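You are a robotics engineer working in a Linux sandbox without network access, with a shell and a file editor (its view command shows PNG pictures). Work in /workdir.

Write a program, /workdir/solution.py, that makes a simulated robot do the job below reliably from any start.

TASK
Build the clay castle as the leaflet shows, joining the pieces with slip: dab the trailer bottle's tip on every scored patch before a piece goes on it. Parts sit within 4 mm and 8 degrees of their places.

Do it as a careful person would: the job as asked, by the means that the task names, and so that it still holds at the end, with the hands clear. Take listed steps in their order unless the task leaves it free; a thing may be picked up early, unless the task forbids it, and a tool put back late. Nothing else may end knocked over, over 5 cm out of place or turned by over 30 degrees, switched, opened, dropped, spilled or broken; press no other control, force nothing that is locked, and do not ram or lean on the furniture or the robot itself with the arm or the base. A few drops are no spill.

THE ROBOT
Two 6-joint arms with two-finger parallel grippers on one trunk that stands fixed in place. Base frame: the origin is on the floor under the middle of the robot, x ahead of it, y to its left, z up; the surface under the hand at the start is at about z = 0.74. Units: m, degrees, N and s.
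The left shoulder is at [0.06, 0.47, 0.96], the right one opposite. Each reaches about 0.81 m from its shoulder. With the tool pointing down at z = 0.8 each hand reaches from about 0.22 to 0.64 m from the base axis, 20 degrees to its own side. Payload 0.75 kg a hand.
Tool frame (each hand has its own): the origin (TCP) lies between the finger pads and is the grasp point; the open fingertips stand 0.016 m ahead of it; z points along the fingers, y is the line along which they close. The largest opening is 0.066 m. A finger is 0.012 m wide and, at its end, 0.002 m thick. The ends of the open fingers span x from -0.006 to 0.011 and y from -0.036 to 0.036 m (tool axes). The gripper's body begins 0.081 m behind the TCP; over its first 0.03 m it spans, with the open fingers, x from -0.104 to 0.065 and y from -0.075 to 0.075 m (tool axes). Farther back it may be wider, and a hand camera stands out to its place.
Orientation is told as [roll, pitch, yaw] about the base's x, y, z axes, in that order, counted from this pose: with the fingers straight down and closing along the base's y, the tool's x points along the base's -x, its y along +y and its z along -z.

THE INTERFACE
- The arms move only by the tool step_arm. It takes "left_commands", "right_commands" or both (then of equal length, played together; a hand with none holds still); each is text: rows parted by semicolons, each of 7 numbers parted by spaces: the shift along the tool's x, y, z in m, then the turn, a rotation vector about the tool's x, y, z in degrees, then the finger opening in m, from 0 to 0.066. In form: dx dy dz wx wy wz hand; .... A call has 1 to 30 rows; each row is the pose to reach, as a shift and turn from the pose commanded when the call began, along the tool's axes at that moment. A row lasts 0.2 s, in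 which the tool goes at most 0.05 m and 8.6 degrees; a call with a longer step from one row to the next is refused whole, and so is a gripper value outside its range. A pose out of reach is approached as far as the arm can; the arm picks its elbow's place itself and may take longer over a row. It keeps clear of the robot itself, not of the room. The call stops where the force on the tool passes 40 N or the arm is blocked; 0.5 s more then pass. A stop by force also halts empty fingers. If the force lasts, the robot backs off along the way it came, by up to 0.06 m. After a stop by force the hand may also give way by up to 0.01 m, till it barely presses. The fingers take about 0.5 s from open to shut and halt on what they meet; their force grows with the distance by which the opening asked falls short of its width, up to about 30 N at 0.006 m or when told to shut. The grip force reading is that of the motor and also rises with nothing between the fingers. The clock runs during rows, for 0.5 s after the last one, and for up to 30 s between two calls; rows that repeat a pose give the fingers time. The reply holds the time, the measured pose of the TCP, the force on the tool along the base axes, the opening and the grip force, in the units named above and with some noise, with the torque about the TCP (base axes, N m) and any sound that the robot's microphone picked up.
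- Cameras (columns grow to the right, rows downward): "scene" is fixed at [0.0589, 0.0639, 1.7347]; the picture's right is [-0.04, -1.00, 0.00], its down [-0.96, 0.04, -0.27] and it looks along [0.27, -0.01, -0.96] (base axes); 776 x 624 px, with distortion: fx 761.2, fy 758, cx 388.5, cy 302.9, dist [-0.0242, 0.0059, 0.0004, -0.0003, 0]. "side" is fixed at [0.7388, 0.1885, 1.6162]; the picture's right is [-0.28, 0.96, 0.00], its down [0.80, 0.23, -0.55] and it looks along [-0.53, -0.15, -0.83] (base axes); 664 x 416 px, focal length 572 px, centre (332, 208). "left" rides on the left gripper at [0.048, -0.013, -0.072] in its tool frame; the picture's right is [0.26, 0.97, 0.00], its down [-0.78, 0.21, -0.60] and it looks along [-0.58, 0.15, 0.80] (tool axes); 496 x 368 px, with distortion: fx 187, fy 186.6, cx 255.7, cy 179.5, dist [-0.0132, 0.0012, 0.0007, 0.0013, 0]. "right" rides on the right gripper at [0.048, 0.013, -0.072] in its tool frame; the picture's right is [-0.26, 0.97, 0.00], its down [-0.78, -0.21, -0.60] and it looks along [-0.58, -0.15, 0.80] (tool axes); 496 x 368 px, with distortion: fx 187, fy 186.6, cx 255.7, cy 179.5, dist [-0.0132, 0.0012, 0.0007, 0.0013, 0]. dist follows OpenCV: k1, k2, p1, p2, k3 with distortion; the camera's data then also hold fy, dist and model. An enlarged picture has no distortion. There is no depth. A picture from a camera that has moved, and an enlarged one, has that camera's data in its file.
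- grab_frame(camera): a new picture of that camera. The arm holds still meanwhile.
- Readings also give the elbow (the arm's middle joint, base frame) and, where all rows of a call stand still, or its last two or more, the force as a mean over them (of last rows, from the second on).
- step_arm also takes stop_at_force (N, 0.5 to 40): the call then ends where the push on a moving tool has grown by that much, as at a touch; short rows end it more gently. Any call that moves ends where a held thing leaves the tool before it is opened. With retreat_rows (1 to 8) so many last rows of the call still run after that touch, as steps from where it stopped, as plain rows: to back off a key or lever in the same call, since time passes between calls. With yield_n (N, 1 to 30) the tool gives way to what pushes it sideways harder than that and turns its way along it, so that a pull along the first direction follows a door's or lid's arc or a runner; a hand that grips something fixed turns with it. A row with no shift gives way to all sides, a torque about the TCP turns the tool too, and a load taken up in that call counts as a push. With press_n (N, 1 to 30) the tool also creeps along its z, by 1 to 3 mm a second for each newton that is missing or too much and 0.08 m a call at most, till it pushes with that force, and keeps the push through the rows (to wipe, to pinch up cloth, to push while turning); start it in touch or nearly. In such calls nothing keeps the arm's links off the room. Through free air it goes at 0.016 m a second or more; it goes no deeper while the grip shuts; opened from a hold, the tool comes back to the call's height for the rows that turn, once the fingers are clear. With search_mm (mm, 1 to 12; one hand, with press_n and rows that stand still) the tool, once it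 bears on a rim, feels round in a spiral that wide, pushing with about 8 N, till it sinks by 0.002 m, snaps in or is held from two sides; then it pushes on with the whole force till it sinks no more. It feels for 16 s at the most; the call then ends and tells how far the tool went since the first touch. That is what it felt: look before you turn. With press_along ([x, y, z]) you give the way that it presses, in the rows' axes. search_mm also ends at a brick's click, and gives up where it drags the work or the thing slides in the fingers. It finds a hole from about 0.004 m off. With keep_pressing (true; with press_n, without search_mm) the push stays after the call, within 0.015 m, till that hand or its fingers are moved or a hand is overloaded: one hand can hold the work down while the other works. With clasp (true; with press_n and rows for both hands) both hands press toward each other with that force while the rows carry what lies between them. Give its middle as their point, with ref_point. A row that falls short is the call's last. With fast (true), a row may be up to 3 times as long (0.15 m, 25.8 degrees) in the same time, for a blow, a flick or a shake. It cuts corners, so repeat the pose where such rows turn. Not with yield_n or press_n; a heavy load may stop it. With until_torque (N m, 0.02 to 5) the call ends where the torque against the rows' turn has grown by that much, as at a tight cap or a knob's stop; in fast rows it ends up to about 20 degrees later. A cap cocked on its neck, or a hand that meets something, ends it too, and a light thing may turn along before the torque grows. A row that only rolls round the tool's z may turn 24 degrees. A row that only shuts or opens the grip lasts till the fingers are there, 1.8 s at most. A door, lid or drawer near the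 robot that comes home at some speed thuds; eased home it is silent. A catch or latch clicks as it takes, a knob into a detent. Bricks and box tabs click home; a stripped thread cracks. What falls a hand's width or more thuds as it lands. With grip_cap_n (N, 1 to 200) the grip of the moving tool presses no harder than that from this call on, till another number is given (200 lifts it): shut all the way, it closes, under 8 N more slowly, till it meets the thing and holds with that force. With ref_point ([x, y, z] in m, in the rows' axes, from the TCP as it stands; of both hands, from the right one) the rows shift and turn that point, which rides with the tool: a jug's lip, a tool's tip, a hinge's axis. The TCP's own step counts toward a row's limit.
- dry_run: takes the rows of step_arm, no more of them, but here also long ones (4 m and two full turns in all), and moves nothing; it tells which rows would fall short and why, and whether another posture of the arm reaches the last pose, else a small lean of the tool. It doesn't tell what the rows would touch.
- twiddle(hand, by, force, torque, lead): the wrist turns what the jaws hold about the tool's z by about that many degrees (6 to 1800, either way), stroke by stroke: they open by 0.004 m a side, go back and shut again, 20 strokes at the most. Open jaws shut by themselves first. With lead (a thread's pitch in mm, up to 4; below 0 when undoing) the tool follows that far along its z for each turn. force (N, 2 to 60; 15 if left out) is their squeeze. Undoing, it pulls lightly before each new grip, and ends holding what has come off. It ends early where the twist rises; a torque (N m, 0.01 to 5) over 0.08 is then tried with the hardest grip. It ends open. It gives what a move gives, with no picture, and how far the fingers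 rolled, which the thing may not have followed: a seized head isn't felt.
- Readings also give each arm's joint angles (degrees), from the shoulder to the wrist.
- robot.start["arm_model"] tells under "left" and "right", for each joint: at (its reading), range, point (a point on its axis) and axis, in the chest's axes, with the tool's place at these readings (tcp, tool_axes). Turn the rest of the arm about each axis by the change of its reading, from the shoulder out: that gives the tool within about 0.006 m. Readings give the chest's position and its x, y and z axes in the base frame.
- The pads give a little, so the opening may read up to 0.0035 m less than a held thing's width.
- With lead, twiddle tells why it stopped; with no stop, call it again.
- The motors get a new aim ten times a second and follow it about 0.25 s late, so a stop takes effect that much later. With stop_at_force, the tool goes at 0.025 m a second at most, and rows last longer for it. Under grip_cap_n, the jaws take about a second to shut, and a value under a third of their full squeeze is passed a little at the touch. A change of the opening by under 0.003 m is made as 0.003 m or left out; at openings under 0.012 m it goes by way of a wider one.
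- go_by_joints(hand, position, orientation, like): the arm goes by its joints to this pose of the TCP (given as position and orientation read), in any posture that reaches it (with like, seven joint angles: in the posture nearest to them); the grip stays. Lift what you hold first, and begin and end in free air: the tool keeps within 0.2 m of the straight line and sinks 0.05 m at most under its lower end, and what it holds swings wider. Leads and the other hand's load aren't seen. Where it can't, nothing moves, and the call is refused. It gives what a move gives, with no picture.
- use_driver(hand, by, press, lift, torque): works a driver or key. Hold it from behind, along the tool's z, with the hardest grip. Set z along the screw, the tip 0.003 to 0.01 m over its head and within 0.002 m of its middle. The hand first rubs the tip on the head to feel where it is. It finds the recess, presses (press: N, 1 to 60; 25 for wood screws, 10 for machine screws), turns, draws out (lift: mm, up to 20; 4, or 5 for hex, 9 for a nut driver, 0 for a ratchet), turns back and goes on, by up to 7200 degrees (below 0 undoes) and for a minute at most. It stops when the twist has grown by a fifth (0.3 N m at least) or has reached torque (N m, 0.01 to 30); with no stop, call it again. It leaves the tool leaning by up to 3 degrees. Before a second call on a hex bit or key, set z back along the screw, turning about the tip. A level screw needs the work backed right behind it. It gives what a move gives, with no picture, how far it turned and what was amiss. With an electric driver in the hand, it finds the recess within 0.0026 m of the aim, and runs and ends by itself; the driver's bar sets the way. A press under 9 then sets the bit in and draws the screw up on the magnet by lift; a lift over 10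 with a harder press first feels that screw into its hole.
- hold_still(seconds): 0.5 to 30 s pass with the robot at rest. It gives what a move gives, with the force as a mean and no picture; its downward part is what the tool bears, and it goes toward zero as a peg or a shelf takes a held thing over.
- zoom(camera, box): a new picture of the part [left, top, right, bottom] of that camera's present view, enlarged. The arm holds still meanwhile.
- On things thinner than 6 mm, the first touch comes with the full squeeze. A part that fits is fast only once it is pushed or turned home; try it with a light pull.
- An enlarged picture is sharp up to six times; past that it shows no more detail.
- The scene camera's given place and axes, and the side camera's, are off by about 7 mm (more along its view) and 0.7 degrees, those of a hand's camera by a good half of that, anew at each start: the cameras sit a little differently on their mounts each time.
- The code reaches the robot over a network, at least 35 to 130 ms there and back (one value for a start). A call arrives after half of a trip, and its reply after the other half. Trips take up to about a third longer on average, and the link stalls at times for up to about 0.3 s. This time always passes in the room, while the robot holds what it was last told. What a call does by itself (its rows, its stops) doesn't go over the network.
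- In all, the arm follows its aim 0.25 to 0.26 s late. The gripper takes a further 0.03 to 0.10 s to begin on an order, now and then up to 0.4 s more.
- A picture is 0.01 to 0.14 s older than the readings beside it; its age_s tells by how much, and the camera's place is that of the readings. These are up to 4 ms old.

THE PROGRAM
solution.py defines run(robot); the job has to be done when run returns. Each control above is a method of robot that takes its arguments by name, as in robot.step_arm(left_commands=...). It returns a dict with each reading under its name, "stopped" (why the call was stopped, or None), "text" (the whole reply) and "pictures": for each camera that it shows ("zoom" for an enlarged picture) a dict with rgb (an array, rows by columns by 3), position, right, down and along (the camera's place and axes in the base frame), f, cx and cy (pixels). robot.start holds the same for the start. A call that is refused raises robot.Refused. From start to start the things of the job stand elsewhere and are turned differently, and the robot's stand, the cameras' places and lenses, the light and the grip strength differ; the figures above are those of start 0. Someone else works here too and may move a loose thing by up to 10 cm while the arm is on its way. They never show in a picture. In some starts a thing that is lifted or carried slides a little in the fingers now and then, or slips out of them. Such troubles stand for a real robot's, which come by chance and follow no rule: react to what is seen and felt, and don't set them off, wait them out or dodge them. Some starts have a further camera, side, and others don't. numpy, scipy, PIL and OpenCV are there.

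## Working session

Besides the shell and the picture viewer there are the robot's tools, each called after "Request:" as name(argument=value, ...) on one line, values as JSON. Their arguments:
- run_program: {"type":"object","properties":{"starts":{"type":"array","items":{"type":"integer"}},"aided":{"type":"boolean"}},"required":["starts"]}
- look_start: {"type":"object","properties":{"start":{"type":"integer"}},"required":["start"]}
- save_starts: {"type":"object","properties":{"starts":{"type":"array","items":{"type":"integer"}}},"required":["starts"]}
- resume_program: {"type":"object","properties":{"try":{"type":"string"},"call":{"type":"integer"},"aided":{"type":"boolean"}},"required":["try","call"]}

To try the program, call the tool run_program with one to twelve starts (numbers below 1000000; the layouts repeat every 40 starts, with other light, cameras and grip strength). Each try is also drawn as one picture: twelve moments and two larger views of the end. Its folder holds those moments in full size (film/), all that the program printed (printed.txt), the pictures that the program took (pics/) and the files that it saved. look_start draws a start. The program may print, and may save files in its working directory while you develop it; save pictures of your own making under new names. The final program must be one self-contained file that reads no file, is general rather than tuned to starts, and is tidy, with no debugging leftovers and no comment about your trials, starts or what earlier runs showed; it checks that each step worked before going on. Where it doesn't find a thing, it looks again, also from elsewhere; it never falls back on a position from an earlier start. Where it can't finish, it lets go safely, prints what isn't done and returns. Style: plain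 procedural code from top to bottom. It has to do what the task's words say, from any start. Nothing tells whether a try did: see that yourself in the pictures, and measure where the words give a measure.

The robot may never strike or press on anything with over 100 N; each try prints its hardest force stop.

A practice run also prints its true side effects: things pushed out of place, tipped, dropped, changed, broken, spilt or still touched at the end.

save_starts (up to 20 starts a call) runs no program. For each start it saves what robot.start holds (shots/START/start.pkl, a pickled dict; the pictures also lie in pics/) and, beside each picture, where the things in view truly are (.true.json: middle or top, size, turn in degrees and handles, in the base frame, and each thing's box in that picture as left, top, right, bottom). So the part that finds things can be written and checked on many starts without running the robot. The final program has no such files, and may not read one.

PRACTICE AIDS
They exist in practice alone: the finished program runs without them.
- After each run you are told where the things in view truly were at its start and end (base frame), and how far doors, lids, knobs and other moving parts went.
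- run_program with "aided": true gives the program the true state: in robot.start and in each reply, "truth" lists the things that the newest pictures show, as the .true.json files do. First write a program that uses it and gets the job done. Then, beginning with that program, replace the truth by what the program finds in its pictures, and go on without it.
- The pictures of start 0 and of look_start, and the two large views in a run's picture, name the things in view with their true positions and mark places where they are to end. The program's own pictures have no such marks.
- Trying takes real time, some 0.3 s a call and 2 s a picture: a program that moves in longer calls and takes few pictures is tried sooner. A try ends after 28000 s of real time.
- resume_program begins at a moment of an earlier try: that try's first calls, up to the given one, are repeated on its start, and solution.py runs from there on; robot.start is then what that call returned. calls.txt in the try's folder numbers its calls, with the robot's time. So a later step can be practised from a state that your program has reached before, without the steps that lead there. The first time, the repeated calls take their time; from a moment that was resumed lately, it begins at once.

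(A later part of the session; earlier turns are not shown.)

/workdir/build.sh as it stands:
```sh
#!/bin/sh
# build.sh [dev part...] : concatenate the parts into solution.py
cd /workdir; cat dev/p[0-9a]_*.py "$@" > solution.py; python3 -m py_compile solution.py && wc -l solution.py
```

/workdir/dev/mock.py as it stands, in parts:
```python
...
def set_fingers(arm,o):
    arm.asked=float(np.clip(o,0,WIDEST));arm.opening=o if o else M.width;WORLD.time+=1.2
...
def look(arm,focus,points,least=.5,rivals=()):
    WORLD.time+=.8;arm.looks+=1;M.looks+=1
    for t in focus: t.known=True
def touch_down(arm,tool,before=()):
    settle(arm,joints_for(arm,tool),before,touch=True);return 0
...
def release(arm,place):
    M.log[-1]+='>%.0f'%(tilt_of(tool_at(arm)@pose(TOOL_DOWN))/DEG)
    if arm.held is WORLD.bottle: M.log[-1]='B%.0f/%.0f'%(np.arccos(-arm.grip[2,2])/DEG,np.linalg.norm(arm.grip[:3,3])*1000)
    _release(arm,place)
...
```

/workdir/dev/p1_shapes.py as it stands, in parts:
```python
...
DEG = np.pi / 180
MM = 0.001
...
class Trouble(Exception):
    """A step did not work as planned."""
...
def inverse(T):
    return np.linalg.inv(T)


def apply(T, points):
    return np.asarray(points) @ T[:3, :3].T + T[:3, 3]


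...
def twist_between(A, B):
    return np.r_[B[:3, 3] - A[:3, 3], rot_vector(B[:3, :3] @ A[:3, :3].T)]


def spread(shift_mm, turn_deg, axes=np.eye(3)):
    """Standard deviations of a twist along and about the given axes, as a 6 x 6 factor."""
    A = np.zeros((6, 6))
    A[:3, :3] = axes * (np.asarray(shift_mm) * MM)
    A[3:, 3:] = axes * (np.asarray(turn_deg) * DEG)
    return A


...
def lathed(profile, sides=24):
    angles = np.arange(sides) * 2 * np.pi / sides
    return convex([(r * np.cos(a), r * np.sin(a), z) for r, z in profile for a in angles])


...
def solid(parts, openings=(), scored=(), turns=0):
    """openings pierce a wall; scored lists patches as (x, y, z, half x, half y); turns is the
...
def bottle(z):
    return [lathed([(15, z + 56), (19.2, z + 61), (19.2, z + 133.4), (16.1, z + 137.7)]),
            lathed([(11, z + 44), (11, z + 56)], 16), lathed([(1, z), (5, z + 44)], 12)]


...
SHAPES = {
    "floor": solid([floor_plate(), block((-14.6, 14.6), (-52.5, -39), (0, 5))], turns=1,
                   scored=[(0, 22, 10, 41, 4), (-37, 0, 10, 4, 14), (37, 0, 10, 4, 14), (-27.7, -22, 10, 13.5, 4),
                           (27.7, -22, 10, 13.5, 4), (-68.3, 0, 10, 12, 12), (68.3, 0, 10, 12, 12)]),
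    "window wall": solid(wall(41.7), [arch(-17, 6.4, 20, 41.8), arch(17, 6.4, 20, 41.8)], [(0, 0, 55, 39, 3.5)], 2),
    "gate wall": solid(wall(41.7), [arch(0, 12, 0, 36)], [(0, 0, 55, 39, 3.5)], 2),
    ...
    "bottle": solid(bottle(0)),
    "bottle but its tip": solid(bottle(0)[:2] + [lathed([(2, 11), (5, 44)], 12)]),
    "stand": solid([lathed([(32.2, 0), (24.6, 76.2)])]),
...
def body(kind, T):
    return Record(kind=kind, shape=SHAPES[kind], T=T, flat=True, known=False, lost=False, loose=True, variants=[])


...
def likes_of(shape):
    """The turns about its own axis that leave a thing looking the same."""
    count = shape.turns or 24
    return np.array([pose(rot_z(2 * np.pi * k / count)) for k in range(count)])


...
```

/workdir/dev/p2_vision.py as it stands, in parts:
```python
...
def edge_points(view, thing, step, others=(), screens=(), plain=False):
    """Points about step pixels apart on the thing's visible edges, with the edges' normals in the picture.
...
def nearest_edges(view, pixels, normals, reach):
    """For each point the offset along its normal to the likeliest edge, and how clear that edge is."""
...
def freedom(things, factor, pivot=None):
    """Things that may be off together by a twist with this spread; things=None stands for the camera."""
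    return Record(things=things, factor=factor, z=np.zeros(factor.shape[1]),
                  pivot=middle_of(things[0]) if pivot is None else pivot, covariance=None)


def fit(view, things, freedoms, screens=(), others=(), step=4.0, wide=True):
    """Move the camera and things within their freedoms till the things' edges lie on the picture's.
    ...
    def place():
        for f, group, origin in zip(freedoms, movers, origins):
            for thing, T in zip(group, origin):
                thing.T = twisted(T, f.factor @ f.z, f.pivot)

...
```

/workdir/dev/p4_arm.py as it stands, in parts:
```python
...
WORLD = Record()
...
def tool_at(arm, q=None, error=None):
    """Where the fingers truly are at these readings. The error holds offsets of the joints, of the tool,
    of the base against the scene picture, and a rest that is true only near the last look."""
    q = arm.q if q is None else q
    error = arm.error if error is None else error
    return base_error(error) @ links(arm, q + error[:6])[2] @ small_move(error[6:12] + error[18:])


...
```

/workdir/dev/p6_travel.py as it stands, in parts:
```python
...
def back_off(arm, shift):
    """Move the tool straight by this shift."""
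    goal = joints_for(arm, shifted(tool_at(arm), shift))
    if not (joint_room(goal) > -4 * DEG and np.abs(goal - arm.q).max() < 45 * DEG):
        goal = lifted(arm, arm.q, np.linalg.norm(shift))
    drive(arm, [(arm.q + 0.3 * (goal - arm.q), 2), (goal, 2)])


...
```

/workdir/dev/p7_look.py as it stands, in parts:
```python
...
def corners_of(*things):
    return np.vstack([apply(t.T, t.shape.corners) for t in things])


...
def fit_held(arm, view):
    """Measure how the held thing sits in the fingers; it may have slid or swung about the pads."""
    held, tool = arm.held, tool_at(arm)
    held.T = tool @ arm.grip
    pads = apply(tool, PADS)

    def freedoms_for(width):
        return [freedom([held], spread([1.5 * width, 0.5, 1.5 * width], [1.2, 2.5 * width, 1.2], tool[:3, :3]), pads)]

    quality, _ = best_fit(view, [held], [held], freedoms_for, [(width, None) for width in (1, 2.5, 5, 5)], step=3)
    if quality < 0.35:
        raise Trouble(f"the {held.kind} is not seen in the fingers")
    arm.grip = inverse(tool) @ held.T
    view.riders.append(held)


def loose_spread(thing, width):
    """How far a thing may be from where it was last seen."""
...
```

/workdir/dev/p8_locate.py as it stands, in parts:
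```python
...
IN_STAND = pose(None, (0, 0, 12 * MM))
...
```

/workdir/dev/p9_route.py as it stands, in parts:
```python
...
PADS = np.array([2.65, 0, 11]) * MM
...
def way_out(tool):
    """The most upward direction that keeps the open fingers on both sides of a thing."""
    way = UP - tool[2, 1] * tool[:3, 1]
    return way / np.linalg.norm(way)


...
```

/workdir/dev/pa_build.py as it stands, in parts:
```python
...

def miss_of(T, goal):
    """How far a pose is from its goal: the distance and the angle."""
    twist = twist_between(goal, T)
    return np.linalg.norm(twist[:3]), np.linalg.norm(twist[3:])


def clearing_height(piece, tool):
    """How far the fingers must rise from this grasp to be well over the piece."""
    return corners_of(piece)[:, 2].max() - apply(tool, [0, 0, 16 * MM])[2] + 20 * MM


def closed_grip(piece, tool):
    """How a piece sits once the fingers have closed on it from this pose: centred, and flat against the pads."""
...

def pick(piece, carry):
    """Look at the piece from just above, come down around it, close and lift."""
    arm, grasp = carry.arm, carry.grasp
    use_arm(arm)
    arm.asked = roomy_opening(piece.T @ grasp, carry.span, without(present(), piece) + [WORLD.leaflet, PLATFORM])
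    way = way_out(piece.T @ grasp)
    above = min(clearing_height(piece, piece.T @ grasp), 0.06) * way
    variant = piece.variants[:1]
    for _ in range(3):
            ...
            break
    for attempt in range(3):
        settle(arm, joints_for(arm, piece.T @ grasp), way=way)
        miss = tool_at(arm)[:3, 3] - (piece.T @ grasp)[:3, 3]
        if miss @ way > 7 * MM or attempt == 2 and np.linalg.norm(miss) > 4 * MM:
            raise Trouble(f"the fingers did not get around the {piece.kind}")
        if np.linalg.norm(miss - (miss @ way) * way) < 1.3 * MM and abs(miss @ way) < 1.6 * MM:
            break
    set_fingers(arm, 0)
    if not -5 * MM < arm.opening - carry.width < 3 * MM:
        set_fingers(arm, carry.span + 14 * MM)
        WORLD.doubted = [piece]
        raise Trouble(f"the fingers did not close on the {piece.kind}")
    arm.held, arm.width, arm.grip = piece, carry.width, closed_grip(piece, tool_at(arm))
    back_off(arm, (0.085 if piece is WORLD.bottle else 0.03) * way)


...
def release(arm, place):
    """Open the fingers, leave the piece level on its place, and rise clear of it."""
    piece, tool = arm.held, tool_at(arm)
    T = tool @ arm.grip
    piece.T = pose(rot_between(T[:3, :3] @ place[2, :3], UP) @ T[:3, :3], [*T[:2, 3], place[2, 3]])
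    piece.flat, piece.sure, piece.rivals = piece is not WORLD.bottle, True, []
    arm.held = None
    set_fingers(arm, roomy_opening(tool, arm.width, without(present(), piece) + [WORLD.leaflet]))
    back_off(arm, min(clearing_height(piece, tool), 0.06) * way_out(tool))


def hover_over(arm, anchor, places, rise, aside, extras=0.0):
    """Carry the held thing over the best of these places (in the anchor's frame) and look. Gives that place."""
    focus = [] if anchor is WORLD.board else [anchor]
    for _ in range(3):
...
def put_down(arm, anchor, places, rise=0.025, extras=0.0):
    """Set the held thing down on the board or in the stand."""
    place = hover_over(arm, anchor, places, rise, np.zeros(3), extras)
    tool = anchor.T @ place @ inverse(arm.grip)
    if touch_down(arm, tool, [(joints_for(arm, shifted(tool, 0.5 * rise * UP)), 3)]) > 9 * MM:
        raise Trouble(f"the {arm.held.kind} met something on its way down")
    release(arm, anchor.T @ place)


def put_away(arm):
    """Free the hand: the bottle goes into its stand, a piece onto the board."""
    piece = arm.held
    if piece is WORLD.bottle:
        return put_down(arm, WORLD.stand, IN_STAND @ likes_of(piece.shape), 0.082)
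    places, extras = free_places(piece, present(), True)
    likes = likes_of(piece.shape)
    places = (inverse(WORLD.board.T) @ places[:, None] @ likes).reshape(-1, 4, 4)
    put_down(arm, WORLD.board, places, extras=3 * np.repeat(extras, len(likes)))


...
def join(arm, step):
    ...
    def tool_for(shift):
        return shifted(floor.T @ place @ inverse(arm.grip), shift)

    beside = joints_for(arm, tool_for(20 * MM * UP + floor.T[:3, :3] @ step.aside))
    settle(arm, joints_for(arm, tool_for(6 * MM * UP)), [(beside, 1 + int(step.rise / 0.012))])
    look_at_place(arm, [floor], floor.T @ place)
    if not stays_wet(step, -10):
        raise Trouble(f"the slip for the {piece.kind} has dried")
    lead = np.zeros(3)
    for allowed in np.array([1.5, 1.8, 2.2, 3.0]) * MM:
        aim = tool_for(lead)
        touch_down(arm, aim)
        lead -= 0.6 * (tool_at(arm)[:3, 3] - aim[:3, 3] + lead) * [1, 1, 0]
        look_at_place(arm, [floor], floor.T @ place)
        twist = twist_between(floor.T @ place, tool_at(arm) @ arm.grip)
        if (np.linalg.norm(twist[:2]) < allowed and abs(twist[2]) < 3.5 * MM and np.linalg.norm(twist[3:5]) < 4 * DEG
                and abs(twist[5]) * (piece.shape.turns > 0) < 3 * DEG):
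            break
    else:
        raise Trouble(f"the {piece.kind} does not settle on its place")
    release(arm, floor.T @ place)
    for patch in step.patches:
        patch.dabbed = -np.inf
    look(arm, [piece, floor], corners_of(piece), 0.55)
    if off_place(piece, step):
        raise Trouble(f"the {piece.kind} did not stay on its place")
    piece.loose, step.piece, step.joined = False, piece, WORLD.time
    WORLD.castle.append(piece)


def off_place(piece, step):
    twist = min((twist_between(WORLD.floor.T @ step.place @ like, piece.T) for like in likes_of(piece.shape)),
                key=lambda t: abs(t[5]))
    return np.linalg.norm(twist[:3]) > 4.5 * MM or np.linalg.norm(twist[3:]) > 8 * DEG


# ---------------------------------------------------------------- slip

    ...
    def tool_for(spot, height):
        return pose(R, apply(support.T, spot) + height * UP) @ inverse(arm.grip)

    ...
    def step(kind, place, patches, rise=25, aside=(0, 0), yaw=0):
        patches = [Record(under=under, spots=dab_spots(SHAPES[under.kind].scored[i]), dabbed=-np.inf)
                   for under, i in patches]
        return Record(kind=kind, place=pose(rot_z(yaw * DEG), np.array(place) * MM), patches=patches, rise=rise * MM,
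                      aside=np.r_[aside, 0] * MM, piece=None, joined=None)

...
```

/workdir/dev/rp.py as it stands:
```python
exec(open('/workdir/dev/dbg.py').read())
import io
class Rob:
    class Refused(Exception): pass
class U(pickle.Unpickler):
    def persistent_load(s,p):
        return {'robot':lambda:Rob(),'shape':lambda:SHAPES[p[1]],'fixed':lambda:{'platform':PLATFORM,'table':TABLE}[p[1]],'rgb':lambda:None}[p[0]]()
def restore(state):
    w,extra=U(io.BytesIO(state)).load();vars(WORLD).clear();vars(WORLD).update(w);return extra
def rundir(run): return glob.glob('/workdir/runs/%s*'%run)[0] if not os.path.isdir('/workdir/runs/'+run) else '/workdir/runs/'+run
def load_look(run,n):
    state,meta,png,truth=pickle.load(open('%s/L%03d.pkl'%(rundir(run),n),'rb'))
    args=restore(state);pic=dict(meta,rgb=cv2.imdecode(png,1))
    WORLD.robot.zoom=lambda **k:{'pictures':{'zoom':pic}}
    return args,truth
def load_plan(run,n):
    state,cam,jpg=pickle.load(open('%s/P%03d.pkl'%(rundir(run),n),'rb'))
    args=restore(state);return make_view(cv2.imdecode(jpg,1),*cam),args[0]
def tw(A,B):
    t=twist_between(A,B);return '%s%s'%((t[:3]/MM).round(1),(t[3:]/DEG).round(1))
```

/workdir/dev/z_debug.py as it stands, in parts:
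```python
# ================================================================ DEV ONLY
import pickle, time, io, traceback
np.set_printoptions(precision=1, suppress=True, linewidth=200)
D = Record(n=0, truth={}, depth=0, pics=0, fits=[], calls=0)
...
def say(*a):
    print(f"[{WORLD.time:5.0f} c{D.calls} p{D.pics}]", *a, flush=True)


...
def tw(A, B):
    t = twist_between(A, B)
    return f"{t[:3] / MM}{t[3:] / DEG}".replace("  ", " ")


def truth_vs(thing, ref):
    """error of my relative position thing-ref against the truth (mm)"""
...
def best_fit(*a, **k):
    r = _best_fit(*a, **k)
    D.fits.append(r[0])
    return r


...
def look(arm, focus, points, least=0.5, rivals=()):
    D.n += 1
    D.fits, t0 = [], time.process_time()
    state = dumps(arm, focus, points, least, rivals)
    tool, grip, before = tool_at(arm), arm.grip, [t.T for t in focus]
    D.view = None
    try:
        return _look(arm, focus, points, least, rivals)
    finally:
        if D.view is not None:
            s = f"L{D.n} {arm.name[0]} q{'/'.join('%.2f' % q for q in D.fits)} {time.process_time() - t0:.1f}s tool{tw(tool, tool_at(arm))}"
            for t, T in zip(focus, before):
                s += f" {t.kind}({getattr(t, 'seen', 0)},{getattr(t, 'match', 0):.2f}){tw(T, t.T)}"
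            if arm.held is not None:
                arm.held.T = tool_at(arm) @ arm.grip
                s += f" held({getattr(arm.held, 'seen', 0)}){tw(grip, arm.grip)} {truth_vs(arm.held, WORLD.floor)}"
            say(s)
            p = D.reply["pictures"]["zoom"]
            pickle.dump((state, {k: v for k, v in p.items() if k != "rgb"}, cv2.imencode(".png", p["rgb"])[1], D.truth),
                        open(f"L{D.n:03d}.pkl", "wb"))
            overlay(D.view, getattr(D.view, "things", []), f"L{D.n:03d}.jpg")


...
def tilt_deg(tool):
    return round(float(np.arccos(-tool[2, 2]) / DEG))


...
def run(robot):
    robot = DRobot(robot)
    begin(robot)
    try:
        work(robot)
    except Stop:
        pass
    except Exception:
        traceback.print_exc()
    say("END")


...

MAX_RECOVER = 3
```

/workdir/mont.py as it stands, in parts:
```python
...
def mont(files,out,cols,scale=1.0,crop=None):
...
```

View /tmp/a.png

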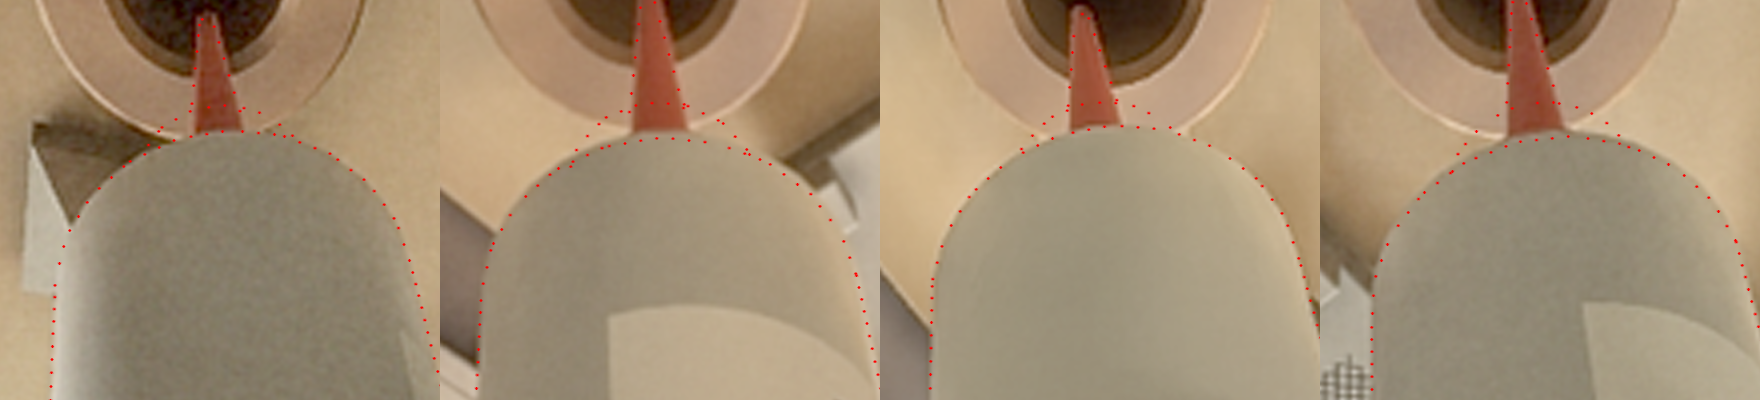

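```bash
cd /workdir && cat > /tmp/b.py <<'EOF'
exec(open('/workdir/dev/rp.py').read())
import re
def mk(p):
    zs,rs,zt,rt,rn,rn2,R,zc=p
    return solid([lathed([(rs,zs-5),(R,zs),(R,zt),(rt,137.7)]),lathed([(10,zc),(10,zs-5)],16),lathed([(rn,0),(rn2,zc)],12)])
p=np.array([64,15,133.4,16.1,1.3,5.8,19.2,52.]);SHAPES['bottle']=mk(p)
views=[]
for run in ['029_start43','029_start50','029_start54','029_start61']:
    L=open(rundir(run)+'/printed.txt').read()
    for n in re.findall(r'L(\d+) r .* stand\(.*held',L):
        args,tr=load_look(run,int(n));v=look(*args);arm=args[0];views.append((v,tool_at(arm)@arm.grip,WORLD.stand.T,run,n));v.riders=v.riders[:2]
def score(p):
    sh=mk(p);r=[]
    for v,T,_,run,n in views:
        b=body('bottle',T);b.shape=sh
        fit(v,[b],[freedom([b],spread(1,1))],step=2,wide=False)
        pts,px,nm=edge_points(v,b,1.5,(),v.riders);o,c=nearest_edges(v,px,nm,2.5);r.append(np.mean(np.exp(-o*o/.5)*np.minimum(c/.6,1)))
    return np.mean(r)
best=score(p)
for it in range(3):
  for i,d in enumerate([.5,1.5,.4,.3,.25,.4,.15,2]):
    for s in (1,-1):
        q=p.copy();q[i]+=s*d;sc=score(q)
        if sc>best: best,p=sc,q
  print(best,p)
EOF
OMP_NUM_THREADS=1 python3 /tmp/b.py; for r in 50 54 61; do grep -E "^\[.*(join|pick|put_down|held.*|fingers 0|touch_down)" runs/029_start$r/printed.txt | grep -A14 "\] join" | cut -c1-220; done
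```

```text
0.7836598 [ 64.5   15.   133.4   16.1    1.55   5.4   19.2   54.  ]
0.80318975 [ 65.    16.5  133.4   16.1    1.55   5.    19.2   56.  ]
0.8059062 [ 65.    16.5  133.4   16.1    1.55   4.6   19.2   54.  ]
[  282 c157 p55] join window wall
[  286 c159 p56] L45 r q0.74/0.96 0.1s tool[-0.2 0.1 -0.2][-0.1 -0.  0. ] floor(111,0.98)[ 0.1 -0.4 0. ][ 0.  0. -0.2] held(302)[-0.2 0.5 -0.3][-0.2 -0.4 0.4] true-mine [ 0.  -0.  -0.3]
[  289 c161 p57] L46 r q0.79/0.88 0.1s tool[ 0.1 -0.1 0.1][ 0. -0. -0.] floor(127,0.90)[-0.1 0. -0. ][-0.  0. -0.1] held(299)[-0. -0.  0.1][-0. -0.1 -0.1] true-mine [-0.2 -0.2  0.5]
[  291 c162 p57]   touch_down -> -0.1 0.0s
[  291 c163 p58] L47 r q0.75/0.87 0.1s tool[-0.2 -0.1 0.2][ 0. -0. 0.] floor(123,0.89)[ 0.2 0.5 -0. ][-0. 0. 0.] held(302)[ 0.1 0.2 -0. ][-0.3 0.2 -0. ] true-mine [0.1 0.2 0.2]
[  294 c166 p59] pick short wall right tilt 30 at [413.  110.6 748. ] cost 2.8
[  303 c171 p60]     fingers 0.0 -> 9.2
[  305 c172 p60] join short wall
[  308 c174 p61] L50 r q0.84/0.97 0.1s tool[ 0.4 -0.2 -0.2][ 0.  0.5 -0.1] floor(69,1.00)[-0.5 0.1 0. ][-0. -0.1 0.3] held(218)[ 0.4 -0.3 0.6][-0.3 0.3 -0.6] true-mine [0.2 1.7 0.8]
[  312 c176 p62] L51 r q0.86/0.91 0.1s tool[0.2 0.2 0.3][-0.1 0.1 -0. ] floor(107,0.93)[-0.3 -0.4 -0. ][ 0. -0.1 0.1] held(218)[-0. -0.  0.1][-0.  0.1 0.2] true-mine [0.1 0.9 0.6]
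[  314 c177 p62]   touch_down -> -0.6 0.0s
[  314 c178 p63] L52 r q0.82/0.92 0.1s tool[-0.1 -0.1 -0.1][-0.  0.1 -0. ] floor(115,0.94)[0.3 0.1 0. ][ 0. -0. 0.] held(222)[ 0.4 0.2 -0.7][-0.3 0.3 -0.3] true-mine [0.1 0.2 0.3]
[  317 c181 p64] pick short wall right tilt 10 at [374.   10.3 748. ] cost 0.6
[  324 c185 p65]     fingers 0.0 -> 9.4
[  326 c186 p65] join short wall
[  330 c188 p66] L55 r q0.88/0.94 0.1s tool[0.1 0.4 0.5][-0.1 0.1 0.1] floor(128,0.96)[ 0.5 -0.8 -0. ][ 0.1 0. -0.1] held(162)[ 0.1 -0.4 1.5][ 0.3 -0.4 -0.5] true-mine [-0.8  0.3  1.4]
[  334 c190 p67] L56 r q0.81/0.94 0.1s tool[ 0.2 -0.2 0.2][0. 0.1 0. ] floor(144,0.97)[ 0. -0.1 0. ][ 0. -0. 0.] held(146)[-0.2 -0.3 0.9][ 0.  0.1 -0.6] true-mine [-1.1  0.1  1.5]
[  338 c192 p67]   touch_down -> -1.7 0.0s
[  338 c193 p68] L57 r q0.70/0.90 0.1s tool[0. 0.3 0.1][-0. -0. 0.] floor(144,0.95)[ 0.1 -0.2 -0. ][ 0. 0. -0.] held(151)[-1.3 -0.3 0.1][ 0.3 -1.1 -0.9] true-mine [-2.4  0.9  1.8]
[  341 c194 p68]   touch_down -> -1.0 0.0s
[  341 c195 p69] L58 r q0.73/0.89 0.1s tool[ 0.  0.1 -0. ][-0. -0. -0.] floor(148,0.97)[-0.1 0.2 0. ][0. 0. 0.] held(152)[-0.8 -0.5 -0.3][ 0.6 -0.3 -0.7] true-mine [-2.4  0.8  1. ]
[  343 c196 p69]   touch_down -> -0.7 0.0s
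[  343 c197 p70] L59 r q0.71/0.95 0.1s tool[ 0.1 -0.  0.2][ 0. -0. -0.] floor(146,0.98)[-0.  0.2 0. ][-0.  0. -0.1] held(153)[-0.1 0.3 -0.4][-0.1 -1.  0.1] true-mine [-2.4  0.7  0.5]
[  215 c117 p42] join window wall
[  218 c119 p43] L35 l q0.78/0.88 0.1s tool[0. 0.2 0.3][ 0. -0. -0.] floor(117,0.90)[-0.3 -0.2 0. ][0. 0. 0.4] held(362)[-0.8 0. -0.9][-0.2 -0.9 0.2] true-mine [-0.1 -0.4 -1.1]
[  220 c121 p44] L36 l q0.79/0.87 0.2s tool[ 0. -0. -0.2][ 0. -0. 0.] floor(87,0.89)[0.1 0. 0. ][-0. 0. 0.] held(357)[-0.1 -0. -0. ][-0. -0.2 0. ] true-mine [ 0.5 -0.3 -1.2]
[  223 c123 p45] L37 l q0.75/0.69 0.1s tool[-0.  0.2 0.2][-0.  0.  0.1] floor(57,0.71)[ 0.3 -0.2 0. ][-0.  0. -0.5] held(357)[ 0.1 -0.1 0.2][0.1 0.1 0.1] true-mine [ 0.4 -0.1 -0.8]
[  226 c124 p45]   touch_down -> 1.0 0.0s
[  226 c125 p46] L38 l q0.77/0.70 0.2s tool[0.3 0.4 0.7][ 0. -0.1 -0. ] floor(48,0.72)[ 0.1 -0.5 -0. ][-0. -0.  0.1] held(356)[-0.1 -0.2 0. ][ 0.3 -0.2 -0. ] true-mine [ 0.5 -1.9 -1.6]
[  228 c126 p46]   touch_down -> 1.8 0.0s
[  228 c127 p47] L39 l q0.76/0.86 0.1s tool[ 0.1 -0.2 -0.1][ 0.1 0. -0.1] floor(82,0.88)[-0.3 0.3 -0. ][-0.  0. -0.1] held(356)[-0. -0. 0.][ 0. -0. -0.] true-mine [ 0.8 -1.3 -1.6]
[  231 c130 p48] pick short wall right tilt 40 at [ 387.8 -118.3  748. ] cost 2.2
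[  246 c135 p49]     fingers 0.0 -> 9.4
[  247 c136 p49] join short wall
[  251 c138 p50] L42 r q0.82/0.98 0.1s tool[-0.2 0. -0.2][-0.1 -0.1 0.1] floor(58,1.00)[ 0.3 0. -0. ][ 0.  0. -0.3] held(249)[ 1.6 -0.1 2.7][-0.2 -0.7 -0.5] true-mine [ 0.9  0.1 -0.3]
[  253 c140 p51] L43 r q0.85/0.97 0.1s tool[-0.  0.  0.2][ 0. -0. -0.] floor(52,1.00)[ 0.1 -0. -0. ][0. 0. 0.1] held(248)[-0. -0.  0.1][-0. 0. -0.] true-mine [ 0.4  0.3 -1. ]
[  255 c142 p52] L44 r q0.84/0.98 0.1s tool[ 0.  0.1 -0.2][-0. 0. -0.] floor(53,1.00)[-0.1 -0.2 0. ][0. 0. 0.1] held(248)[-0.  0.  0.1][-0. 0. -0.] true-mine [ 0.4  0.2 -0.6]
[  259 c144 p53] L45 r q0.86/0.71 0.1s tool[ 0.3 -0.2 -0.2][ 0.2 0. -0. ] floor(99,0.73)[-0.5 0.3 0. ][-0.1 0.  0.1] held(249)[ 0. -0. -0.1][ 0. -0. 0.] true-mine [0.1 0.4 0.5]
[  261 c145 p53]   touch_down -> 0.1 0.0s
[  261 c146 p54] L46 r q0.85/0.86 0.1s tool[0. 0.1 0. ][-0.  0.2 0. ] floor(113,0.97)[-0.1 -0.3 0. ][ 0. -0.1 -0.3] held(251)[ 0. -0. -0.1][0. 0.1 0. ] true-mine [0.2 0.5 0.1]
[  264 c149 p55] pick short wall right tilt 20 at [359.4  94.8 748. ] cost 0.9
[  271 c153 p56]     fingers 0.0 -> 9.4
[  272 c154 p56] join short wall
[  276 c156 p57] L49 r q0.89/0.93 0.1s tool[ 0.1 0.1 -0.2][ 0.1 -0.1 -0. ] floor(103,0.95)[-0.5 -0.  0. ][-0.  0. -0.4] held(210)[0.1 0.8 0.3][-1.2 0. -0.1] true-mine [0.2 0.6 0.3]
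[  278 c158 p58] L50 r q0.90/0.93 0.1s tool[-0.1 -0.1 0.2][ 0.1 -0. -0. ] floor(100,0.95)[ 0.1 0.1 -0. ][-0. 0. -0.] held(208)[ 0.1 -0. -0.1][-0.  0.6 -0.2] true-mine [0.1 0.3 0.6]
[  282 c160 p59] L51 r q0.88/0.92 0.1s tool[-0.1 0.4 -0.2][-0.2 0.1 -0. ] floor(142,0.94)[-0.3 -0.1 -0. ][ 0.1 -0.  0. ] held(210)[-0.1 -0.1 0.2][ 0.2 -0.4 0. ] true-mine [-0.3  0.5  0.9]
[  284 c161 p59]   touch_down -> -0.6 0.0s
[  284 c162 p60] L52 r q0.81/0.89 0.1s tool[-0.1 0.1 -0.2][-0.  0.1 -0. ] floor(151,0.95)[-0.3 0.3 -0. ][ 0. -0.  0.1] held(212)[ 0.2 -0. -0.4][ 0.  0.2 -0.1] true-mine [ 0.4 -0.1  0.7]
[  287 c165 p61] pick gate wall left tilt 30 at [417.9 173.4 748. ] cost 1.1
[  300 c170 p62]     fingers 0.0 -> 9.1
[  301 c171 p62] join gate wall
[  305 c173 p63] L55 l q0.66/0.86 0.2s tool[-0.2 -0.1 0.5][ 0.1 -0.  0.2] floor(74,0.99)[ 0.6 -0.1 -0. ][-0.1 0.1 0.2] held(339)[0.6 0.1 0.7][-0.  0.4 0.3] true-mine [1.2 0.5 0.4]
[  307 c175 p64] L56 l q0.66/0.86 0.3s tool[-0.3 0.1 0.2][-0.1 -0. -0. ] floor(67,0.99)[ 0.1 -0.6 0. ][-0.  0.1 -0. ] held(341)[0. 0. 0.][-0.1 0. -0. ] true-mine [0.8 0.6 0.4]
[  311 c177 p65] L57 l q0.67/0.72 0.3s tool[ 0.2 -0.2 0.3][0.1 0. 0. ] floor(111,0.74)[-0.5 0.3 -0. ][-0.1 0. -0.3] held(342)[-0.1 -0.1 0.1][ 0.1 -0.1 -0. ] true-mine [1.1 0.1 0.6]
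[  313 c178 p65]   touch_down -> 0.0 0.0s
[  313 c179 p66] L58 l q0.72/0.69 0.2s tool[ 0.1 -0. -0. ][ 0. 0. -0.] floor(104,0.71)[-0. -0.2 0. ][-0.1 -0.  0.1] held(338)[-0.4 -0.2 -1.5][-0.2 -0.6 0. ] true-mine [ 1.1  0.  -1.2]
[  316 c180 p66]   touch_down -> 1.0 0.0s
[  316 c181 p67] L59 l q0.72/0.69 0.2s tool[-0.1 -0.1 0. ][0. 0.1 0. ] floor(107,0.71)[ 0.1 -0.  0. ][-0. -0. -0.] held(334)[-0.1 -0.1 -0.2][ 0. -0.2 -0. ] true-mine [ 0.8 -0.7 -1. ]
[  318 c184 p68] pick bottle right tilt 20 at [ 440.2 -301.1  760. ] cost 0.1
[  336 c190 p69]     fingers 0.0 -> 36.7
[  342 c193 p70] L62 r q0.81/0.92 0.1s tool[-0.3 0.4 -0.4][-0.1 -0.2 -0. ] floor(72,0.94)[ 0.7 -0.3 -0. ][0.1 0.1 0.2] held(184)[-4. -0.7 0.3][ 0.2 -1.9 -0.6] true-mine [ 2.7  2.7 -2.5]
[  345 c195 p71] L63 r q0.81/0.92 0.1s tool[0.1 0. 0.2][ 0. 0. -0.] floor(85,0.94)[-0.1 -0.1 -0. ][-0. -0. 0.] held(190)[-0.1 -0.4 -0. ][ 0.1 -0. -0.2] true-mine [ 1.6  1.6 -2.4]
[  347 c196 p71]   touch_down -> 1.5 0.0s
[  350 c197 p71]   touch_down -> 0.8 0.0s
[  352 c198 p71]   touch_down -> -0.0 0.0s
[  235 c115 p39] join window wall
[  238 c117 p40] L35 l q0.84/0.91 0.1s tool[0.1 0.2 0.4][ 0. -0.1 -0.1] floor(125,0.93)[ 0.3 0.3 -0. ][0. 0. 0.2] held(310)[ 0.3 -0.4 0.5][ 0.4 -0.1 -0.1] true-mine [ 0.8 -0.1  0.3]
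[  241 c119 p41] L36 l q0.83/0.89 0.1s tool[-0.1 -0.  0.4][-0. -0.1 -0. ] floor(129,0.91)[ 0.2 0. -0. ][0. 0. 0.1] held(307)[-0. -0. 0.][-0. -0.1 0.1] true-mine [ 0.7  0.7 -0.1]
[  243 c120 p41]   touch_down -> 0.5 0.0s
[  243 c121 p42] L37 l q0.80/0.83 0.1s tool[-0.1 -0. -0.2][ 0. -0. -0.] floor(110,0.85)[-0.1 -0.1 0. ][-0. 0. -0.] held(307)[-0.1 0. -0.1][-0. -0.1 0. ] true-mine [ 0.8  0.3 -0.3]
[  246 c124 p43] pick short wall left tilt 29 at [352.1 303.  744.9] cost 4.2
[  255 c128 p44]     fingers 0.0 -> 9.2
[  257 c129 p44] join short wall
[  270 c132 p45] L40 l q0.62/0.58 0.3s tool[-0.7 -0.4 -0.1][ 0. -0.1 0. ] floor(16,0.94)[-0.5 -0.1 -0. ][-0.  0.  0.1] held(98)[-0.8 -0.1 0.4][ 0.4 -0.6 -0.5] true-mine [0.5 0.8 2.7]
[  273 c134 p46] L41 l q0.67/0.94 0.1s tool[ 0.5 -0.8 -0.1][-0. -0.1 0. ] floor(24,1.00)[ 0.5 -0.6 0. ][-0. 0. -0.] held(102)[ 4.2 -0.6 -0.1][ 0.8 3.6 -0.9] true-mine [-1.2  0.6  0.7]
[  275 c136 p47] L42 l q0.65/0.54 0.3s tool[-0.3 0.2 0.4][ 0. 0. -0.] floor(14,1.00)[-0.4 -0.3 -0. ][-0.  0.  0.1] held(100)[ 0.4 -0.2 2.1][ 0.4 1.9 -0.1] true-mine [-1.7 -0.3  2.1]
[  279 c138 p48] L43 l q0.60/0.83 0.1s tool[-0.4 0.1 0.2][-0.2 -0.2 -0. ] floor(148,0.99)[-0.4 -0.1 0. ][ 0. -0. -0.2] held(103)[ 0.6 0.7 -1.4][-0.9 -0.6 -0.1] true-mine [-2.  -0.2  1.2]
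[  281 c139 p48]   touch_down -> 0.9 0.0s
[  281 c140 p49] L44 l q0.61/0.85 0.2s tool[-0.  0.1 0.1][-0.  0.2 0. ] floor(140,1.00)[-0.3 -0. -0. ][0. 0.2 0. ] held(102)[ 0.8 0.5 -0.1][-0.5 0.6 -0.3] true-mine [-3.   0.2 -0.2]
```

```bash
cd /workdir && python3 - <<'EOF'
s=open('dev/p1_shapes.py').read()
s=s.replace("""    return [lathed([(15, z + 56), (19.2, z + 61), (19.2, z + 133.4), (16.1, z + 137.7)]),
            lathed([(11, z + 44), (11, z + 56)], 16), lathed([(1, z), (5, z + 44)], 12)]""","""    return [lathed([(16, z + 60), (19.2, z + 64.8), (19.2, z + 133.4), (16.1, z + 137.7)]),
            lathed([(10, z + 54), (10, z + 60)], 16), lathed([(1.5, z), (4.8, z + 54)], 12)]""")
s=s.replace("lathed([(2, 11), (5, 44)], 12)","lathed([(2.2, 11), (4.8, 54)], 12)")
open('dev/p1_shapes.py','w').write(s)
EOF
cat > /tmp/c.py <<'EOF'
exec(open('/workdir/dev/rp.py').read())
ims=[]
for run,n in [('029_start50',56),('029_start50',59),('029_start50',60),('029_start61',40),('029_start61',43),('029_start61',45)]:
    im=cv2.imread('%s/L%03d.jpg'%(rundir(run),n));ims.append((255*(im/255.)**.6).astype(np.uint8))
mont(ims,'/tmp/a.png',3,1.2)
EOF
python3 /tmp/c.py
```

```text
(no output)
```

View /tmp/a.png

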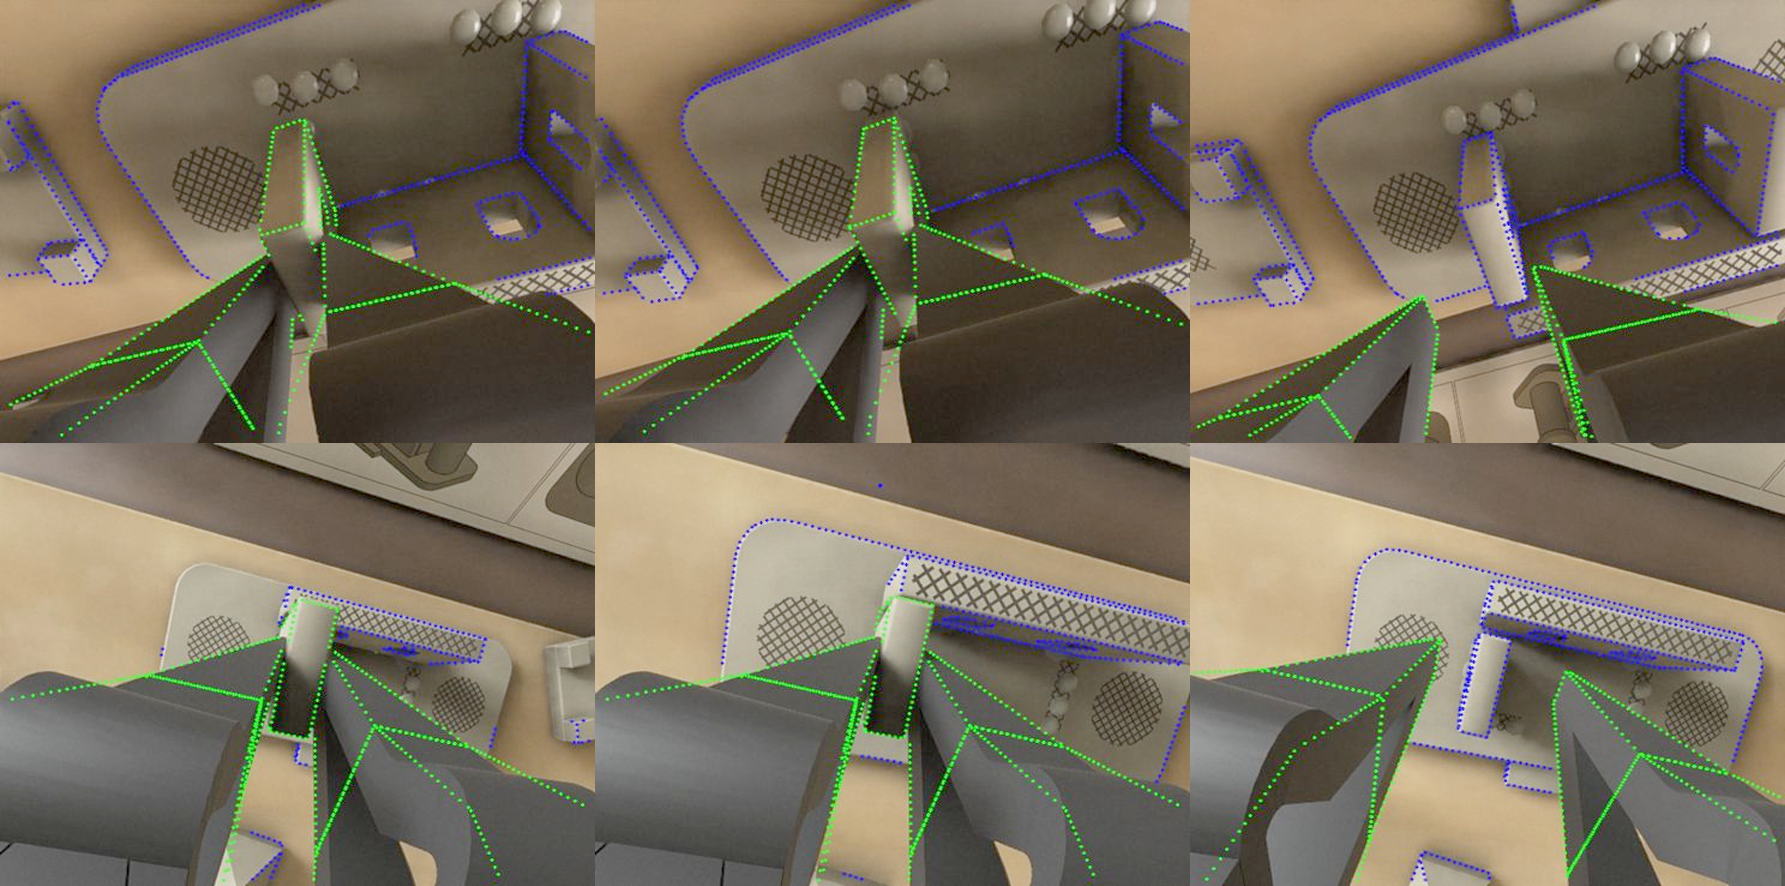

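```bash
cd /workdir && python3 - <<'EOF'
s=open('dev/p7_look.py').read()
s=s.replace("""    held.T = tool @ arm.grip
    pads = apply(tool, PADS)
""","""    held.T = tool @ arm.first_grip
    pads = apply(tool, PADS)
""")
s=s.replace("""    quality, _ = best_fit(view, [held], [held], freedoms_for, [(width, None) for width in (1, 2.5, 5, 5)], step=3)
    if quality < 0.35:
        raise Trouble(f"the {held.kind} is not seen in the fingers")
    arm.grip = inverse(tool) @ held.T
""","""    quality, _ = best_fit(view, [held], [held], freedoms_for, [(width, None) for width in (1, 2.5, 5, 5)], step=3)
    if quality < 0.35:
        raise Trouble(f"the {held.kind} is not seen in the fingers")
    arm.grip = inverse(tool) @ held.T
    distance, angle = miss_of(arm.grip, arm.first_grip)
    if distance > 4 * MM or angle > 4 * DEG:
        arm.first_grip = arm.grip
""")
open('dev/p7_look.py','w').write(s)

s=open('dev/pa_build.py').read()
a=s.index("def miss_of");b=s.index("def clearing_height")
miss=s[a:b];s=s[:a]+s[b:]
t=open('dev/p1_shapes.py').read()
t=t.replace("def spread(",miss+"def spread(")
open('dev/p1_shapes.py','w').write(t)

s=s.replace('''def pick(piece, carry):''','''def close_on(arm, piece, width):
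    set_fingers(arm, 0)
    if not -5 * MM < arm.opening - width < 3 * MM:
        set_fingers(arm, max(width, arm.opening) + 14 * MM)
        WORLD.doubted = [piece]
        raise Trouble(f"the fingers did not close on the {piece.kind}")
    arm.held, arm.width = piece, width
    arm.grip = arm.first_grip = closed_grip(piece, tool_at(arm))


def pick(piece, carry):''')
a=s.index("    set_fingers(arm, 0)\n    if not -5 * MM < arm.opening - carry.width");b=s.index("    back_off(arm, (0.085 if piece")
s=s[:a]+"    close_on(arm, piece, carry.width)\n"+s[b:]
s=s.replace('''    """Open the fingers, leave the piece level on its place, and rise clear of it."""''','''    """Open the fingers and leave the piece level on its place."""''')
s=s.replace('''[WORLD.leaflet]))
    back_off(arm, min(clearing_height(piece, tool), 0.06) * way_out(tool))
''','''[WORLD.leaflet]))


def rise_from(arm, piece):
    tool = tool_at(arm)
    back_off(arm, min(clearing_height(piece, tool), 0.06) * way_out(tool))
''')
s=s.replace('''    place = hover_over(arm, anchor, places, rise, np.zeros(3), extras)
    tool =''','''    piece, place = arm.held, hover_over(arm, anchor, places, rise, np.zeros(3), extras)
    tool =''')
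s=s.replace('''    release(arm, anchor.T @ place)
''','''    release(arm, anchor.T @ place)
    rise_from(arm, piece)
''')
s=s.replace('''        return put_down(arm, WORLD.stand, IN_STAND @ likes_of(piece.shape), 0.082)
''','''        likes = likes_of(piece.shape)
        return put_down(arm, WORLD.stand, IN_STAND @ likes, 0.082, 6 * (1 - likes[:, 0, 0]) ** 0.5)
''')
a=s.index("    lead = np.zeros(3)\n");b=s.index("# ---------------------------------------------------------------- slip")
s=s[:a]+'''    lead = np.zeros(3)
    for allowed in np.array([1.5, 1.6, 1.8, 2.0, 2.4, 3.0]) * MM:
        if arm.held is None:
            close_on(arm, piece, arm.width)
        aim = tool_for(lead)
        touch_down(arm, aim)
        lead -= 0.6 * (tool_at(arm)[:3, 3] - aim[:3, 3] + lead) * [1, 1, 0]
        if is_near(piece, tool_at(arm) @ arm.grip, floor.T @ place, allowed):
            release(arm, floor.T @ place)
            look(arm, [piece, floor], corners_of(piece), 0.55)
            if is_near(piece, piece.T, floor.T @ place, allowed + 0.2 * MM):
                break
    else:
        if arm.held is None:
            close_on(arm, piece, arm.width)
        raise Trouble(f"the {piece.kind} does not settle on its place")
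    piece.loose, step.piece, step.joined = False, piece, WORLD.time
    WORLD.castle.append(piece)
    rise_from(arm, piece)


def is_near(piece, T, goal, allowed):
    twist = twist_between(goal, T)
    return (np.linalg.norm(twist[:2]) < allowed and abs(twist[2]) < 4 * MM and np.linalg.norm(twist[3:5]) < 5 * DEG
            and abs(twist[5]) * (piece.shape.turns > 0) < allowed * 1.8 * DEG / MM)


'''+s[b:]
open('dev/pa_build.py','w').write(s)
s=open('dev/z_debug.py').read()
s=s.replace("np.arccos(-tool[2, 2])","np.arccos(np.clip(-tool[2, 2], -1, 1))")
s=s.replace("""{tw(T, t.T)}"
""","""{tw(T, t.T)}"
            if len(focus) == 2:
                s += " " + truth_vs(*focus)
""")
s=s.replace("MAX_RECOVER = 3","MAX_RECOVER = 5")
open('dev/z_debug.py','w').write(s)
EOF
./build.sh dev/z_debug.py; OMP_NUM_THREADS=1 python3 dev/mock.py 10 14
```

```text
2301 solution.py
== 10: 865s looks 114 age 135 cpu 13 route 0.6s cost 7.1 hits set()
   l:win 30>30 l:sho 20>20 l:sho 10>10 l:gat 20>20 B20/121 r:win 20>20* r:sho 30>30* r:sho 10>10* r:gat 30>30* B20/121 r:roo 20>20* l:tur 0>0 B20/121 r:tur 20>20* B20/121 r:spi 20>20* l:tow 40>40* r:tow 20>20* B20/121 r:con 30>30* r:con 0>0*
== 14: 841s looks 108 age 142 cpu 13 route 2.0s cost 6.2 hits set()
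   l:sho 0>0 B20/121 l:win 40>40* r:sho 40>40* r:sho 20>20* l:gat 30>30* r:roo 10>10 B20/121 r:roo 20>20* B20/121 r:tur 20>20* l:tow 0>0 B30/121 l:spi 30>30* l:tow 20>20* r:tow 10>10* B20/121 r:con 30>30* r:con 10>10*
```

```bash
cd /workdir && python3 - <<'EOF'
s=open('dev/z_debug.py').read()
s=s.replace("""*a, flush=True)
""","""*a, flush=True, file=LOG)


def print(*a, **k):
    builtins.print(*a, **k)
    if "file" not in k:
        builtins.print("!!!!", *a, file=LOG)
""")
s=s.replace("import pickle, time, io, traceback\n","import pickle, time, io, traceback, builtins\nLOG = open('log.txt', 'w')\n")
s=s.replace("        traceback.print_exc()\n","        traceback.print_exc(file=LOG)\n        print(traceback.format_exc()[-300:])\n")
open('dev/z_debug.py','w').write(s)
EOF
./build.sh dev/z_debug.py
```

```text
2309 solution.py
```

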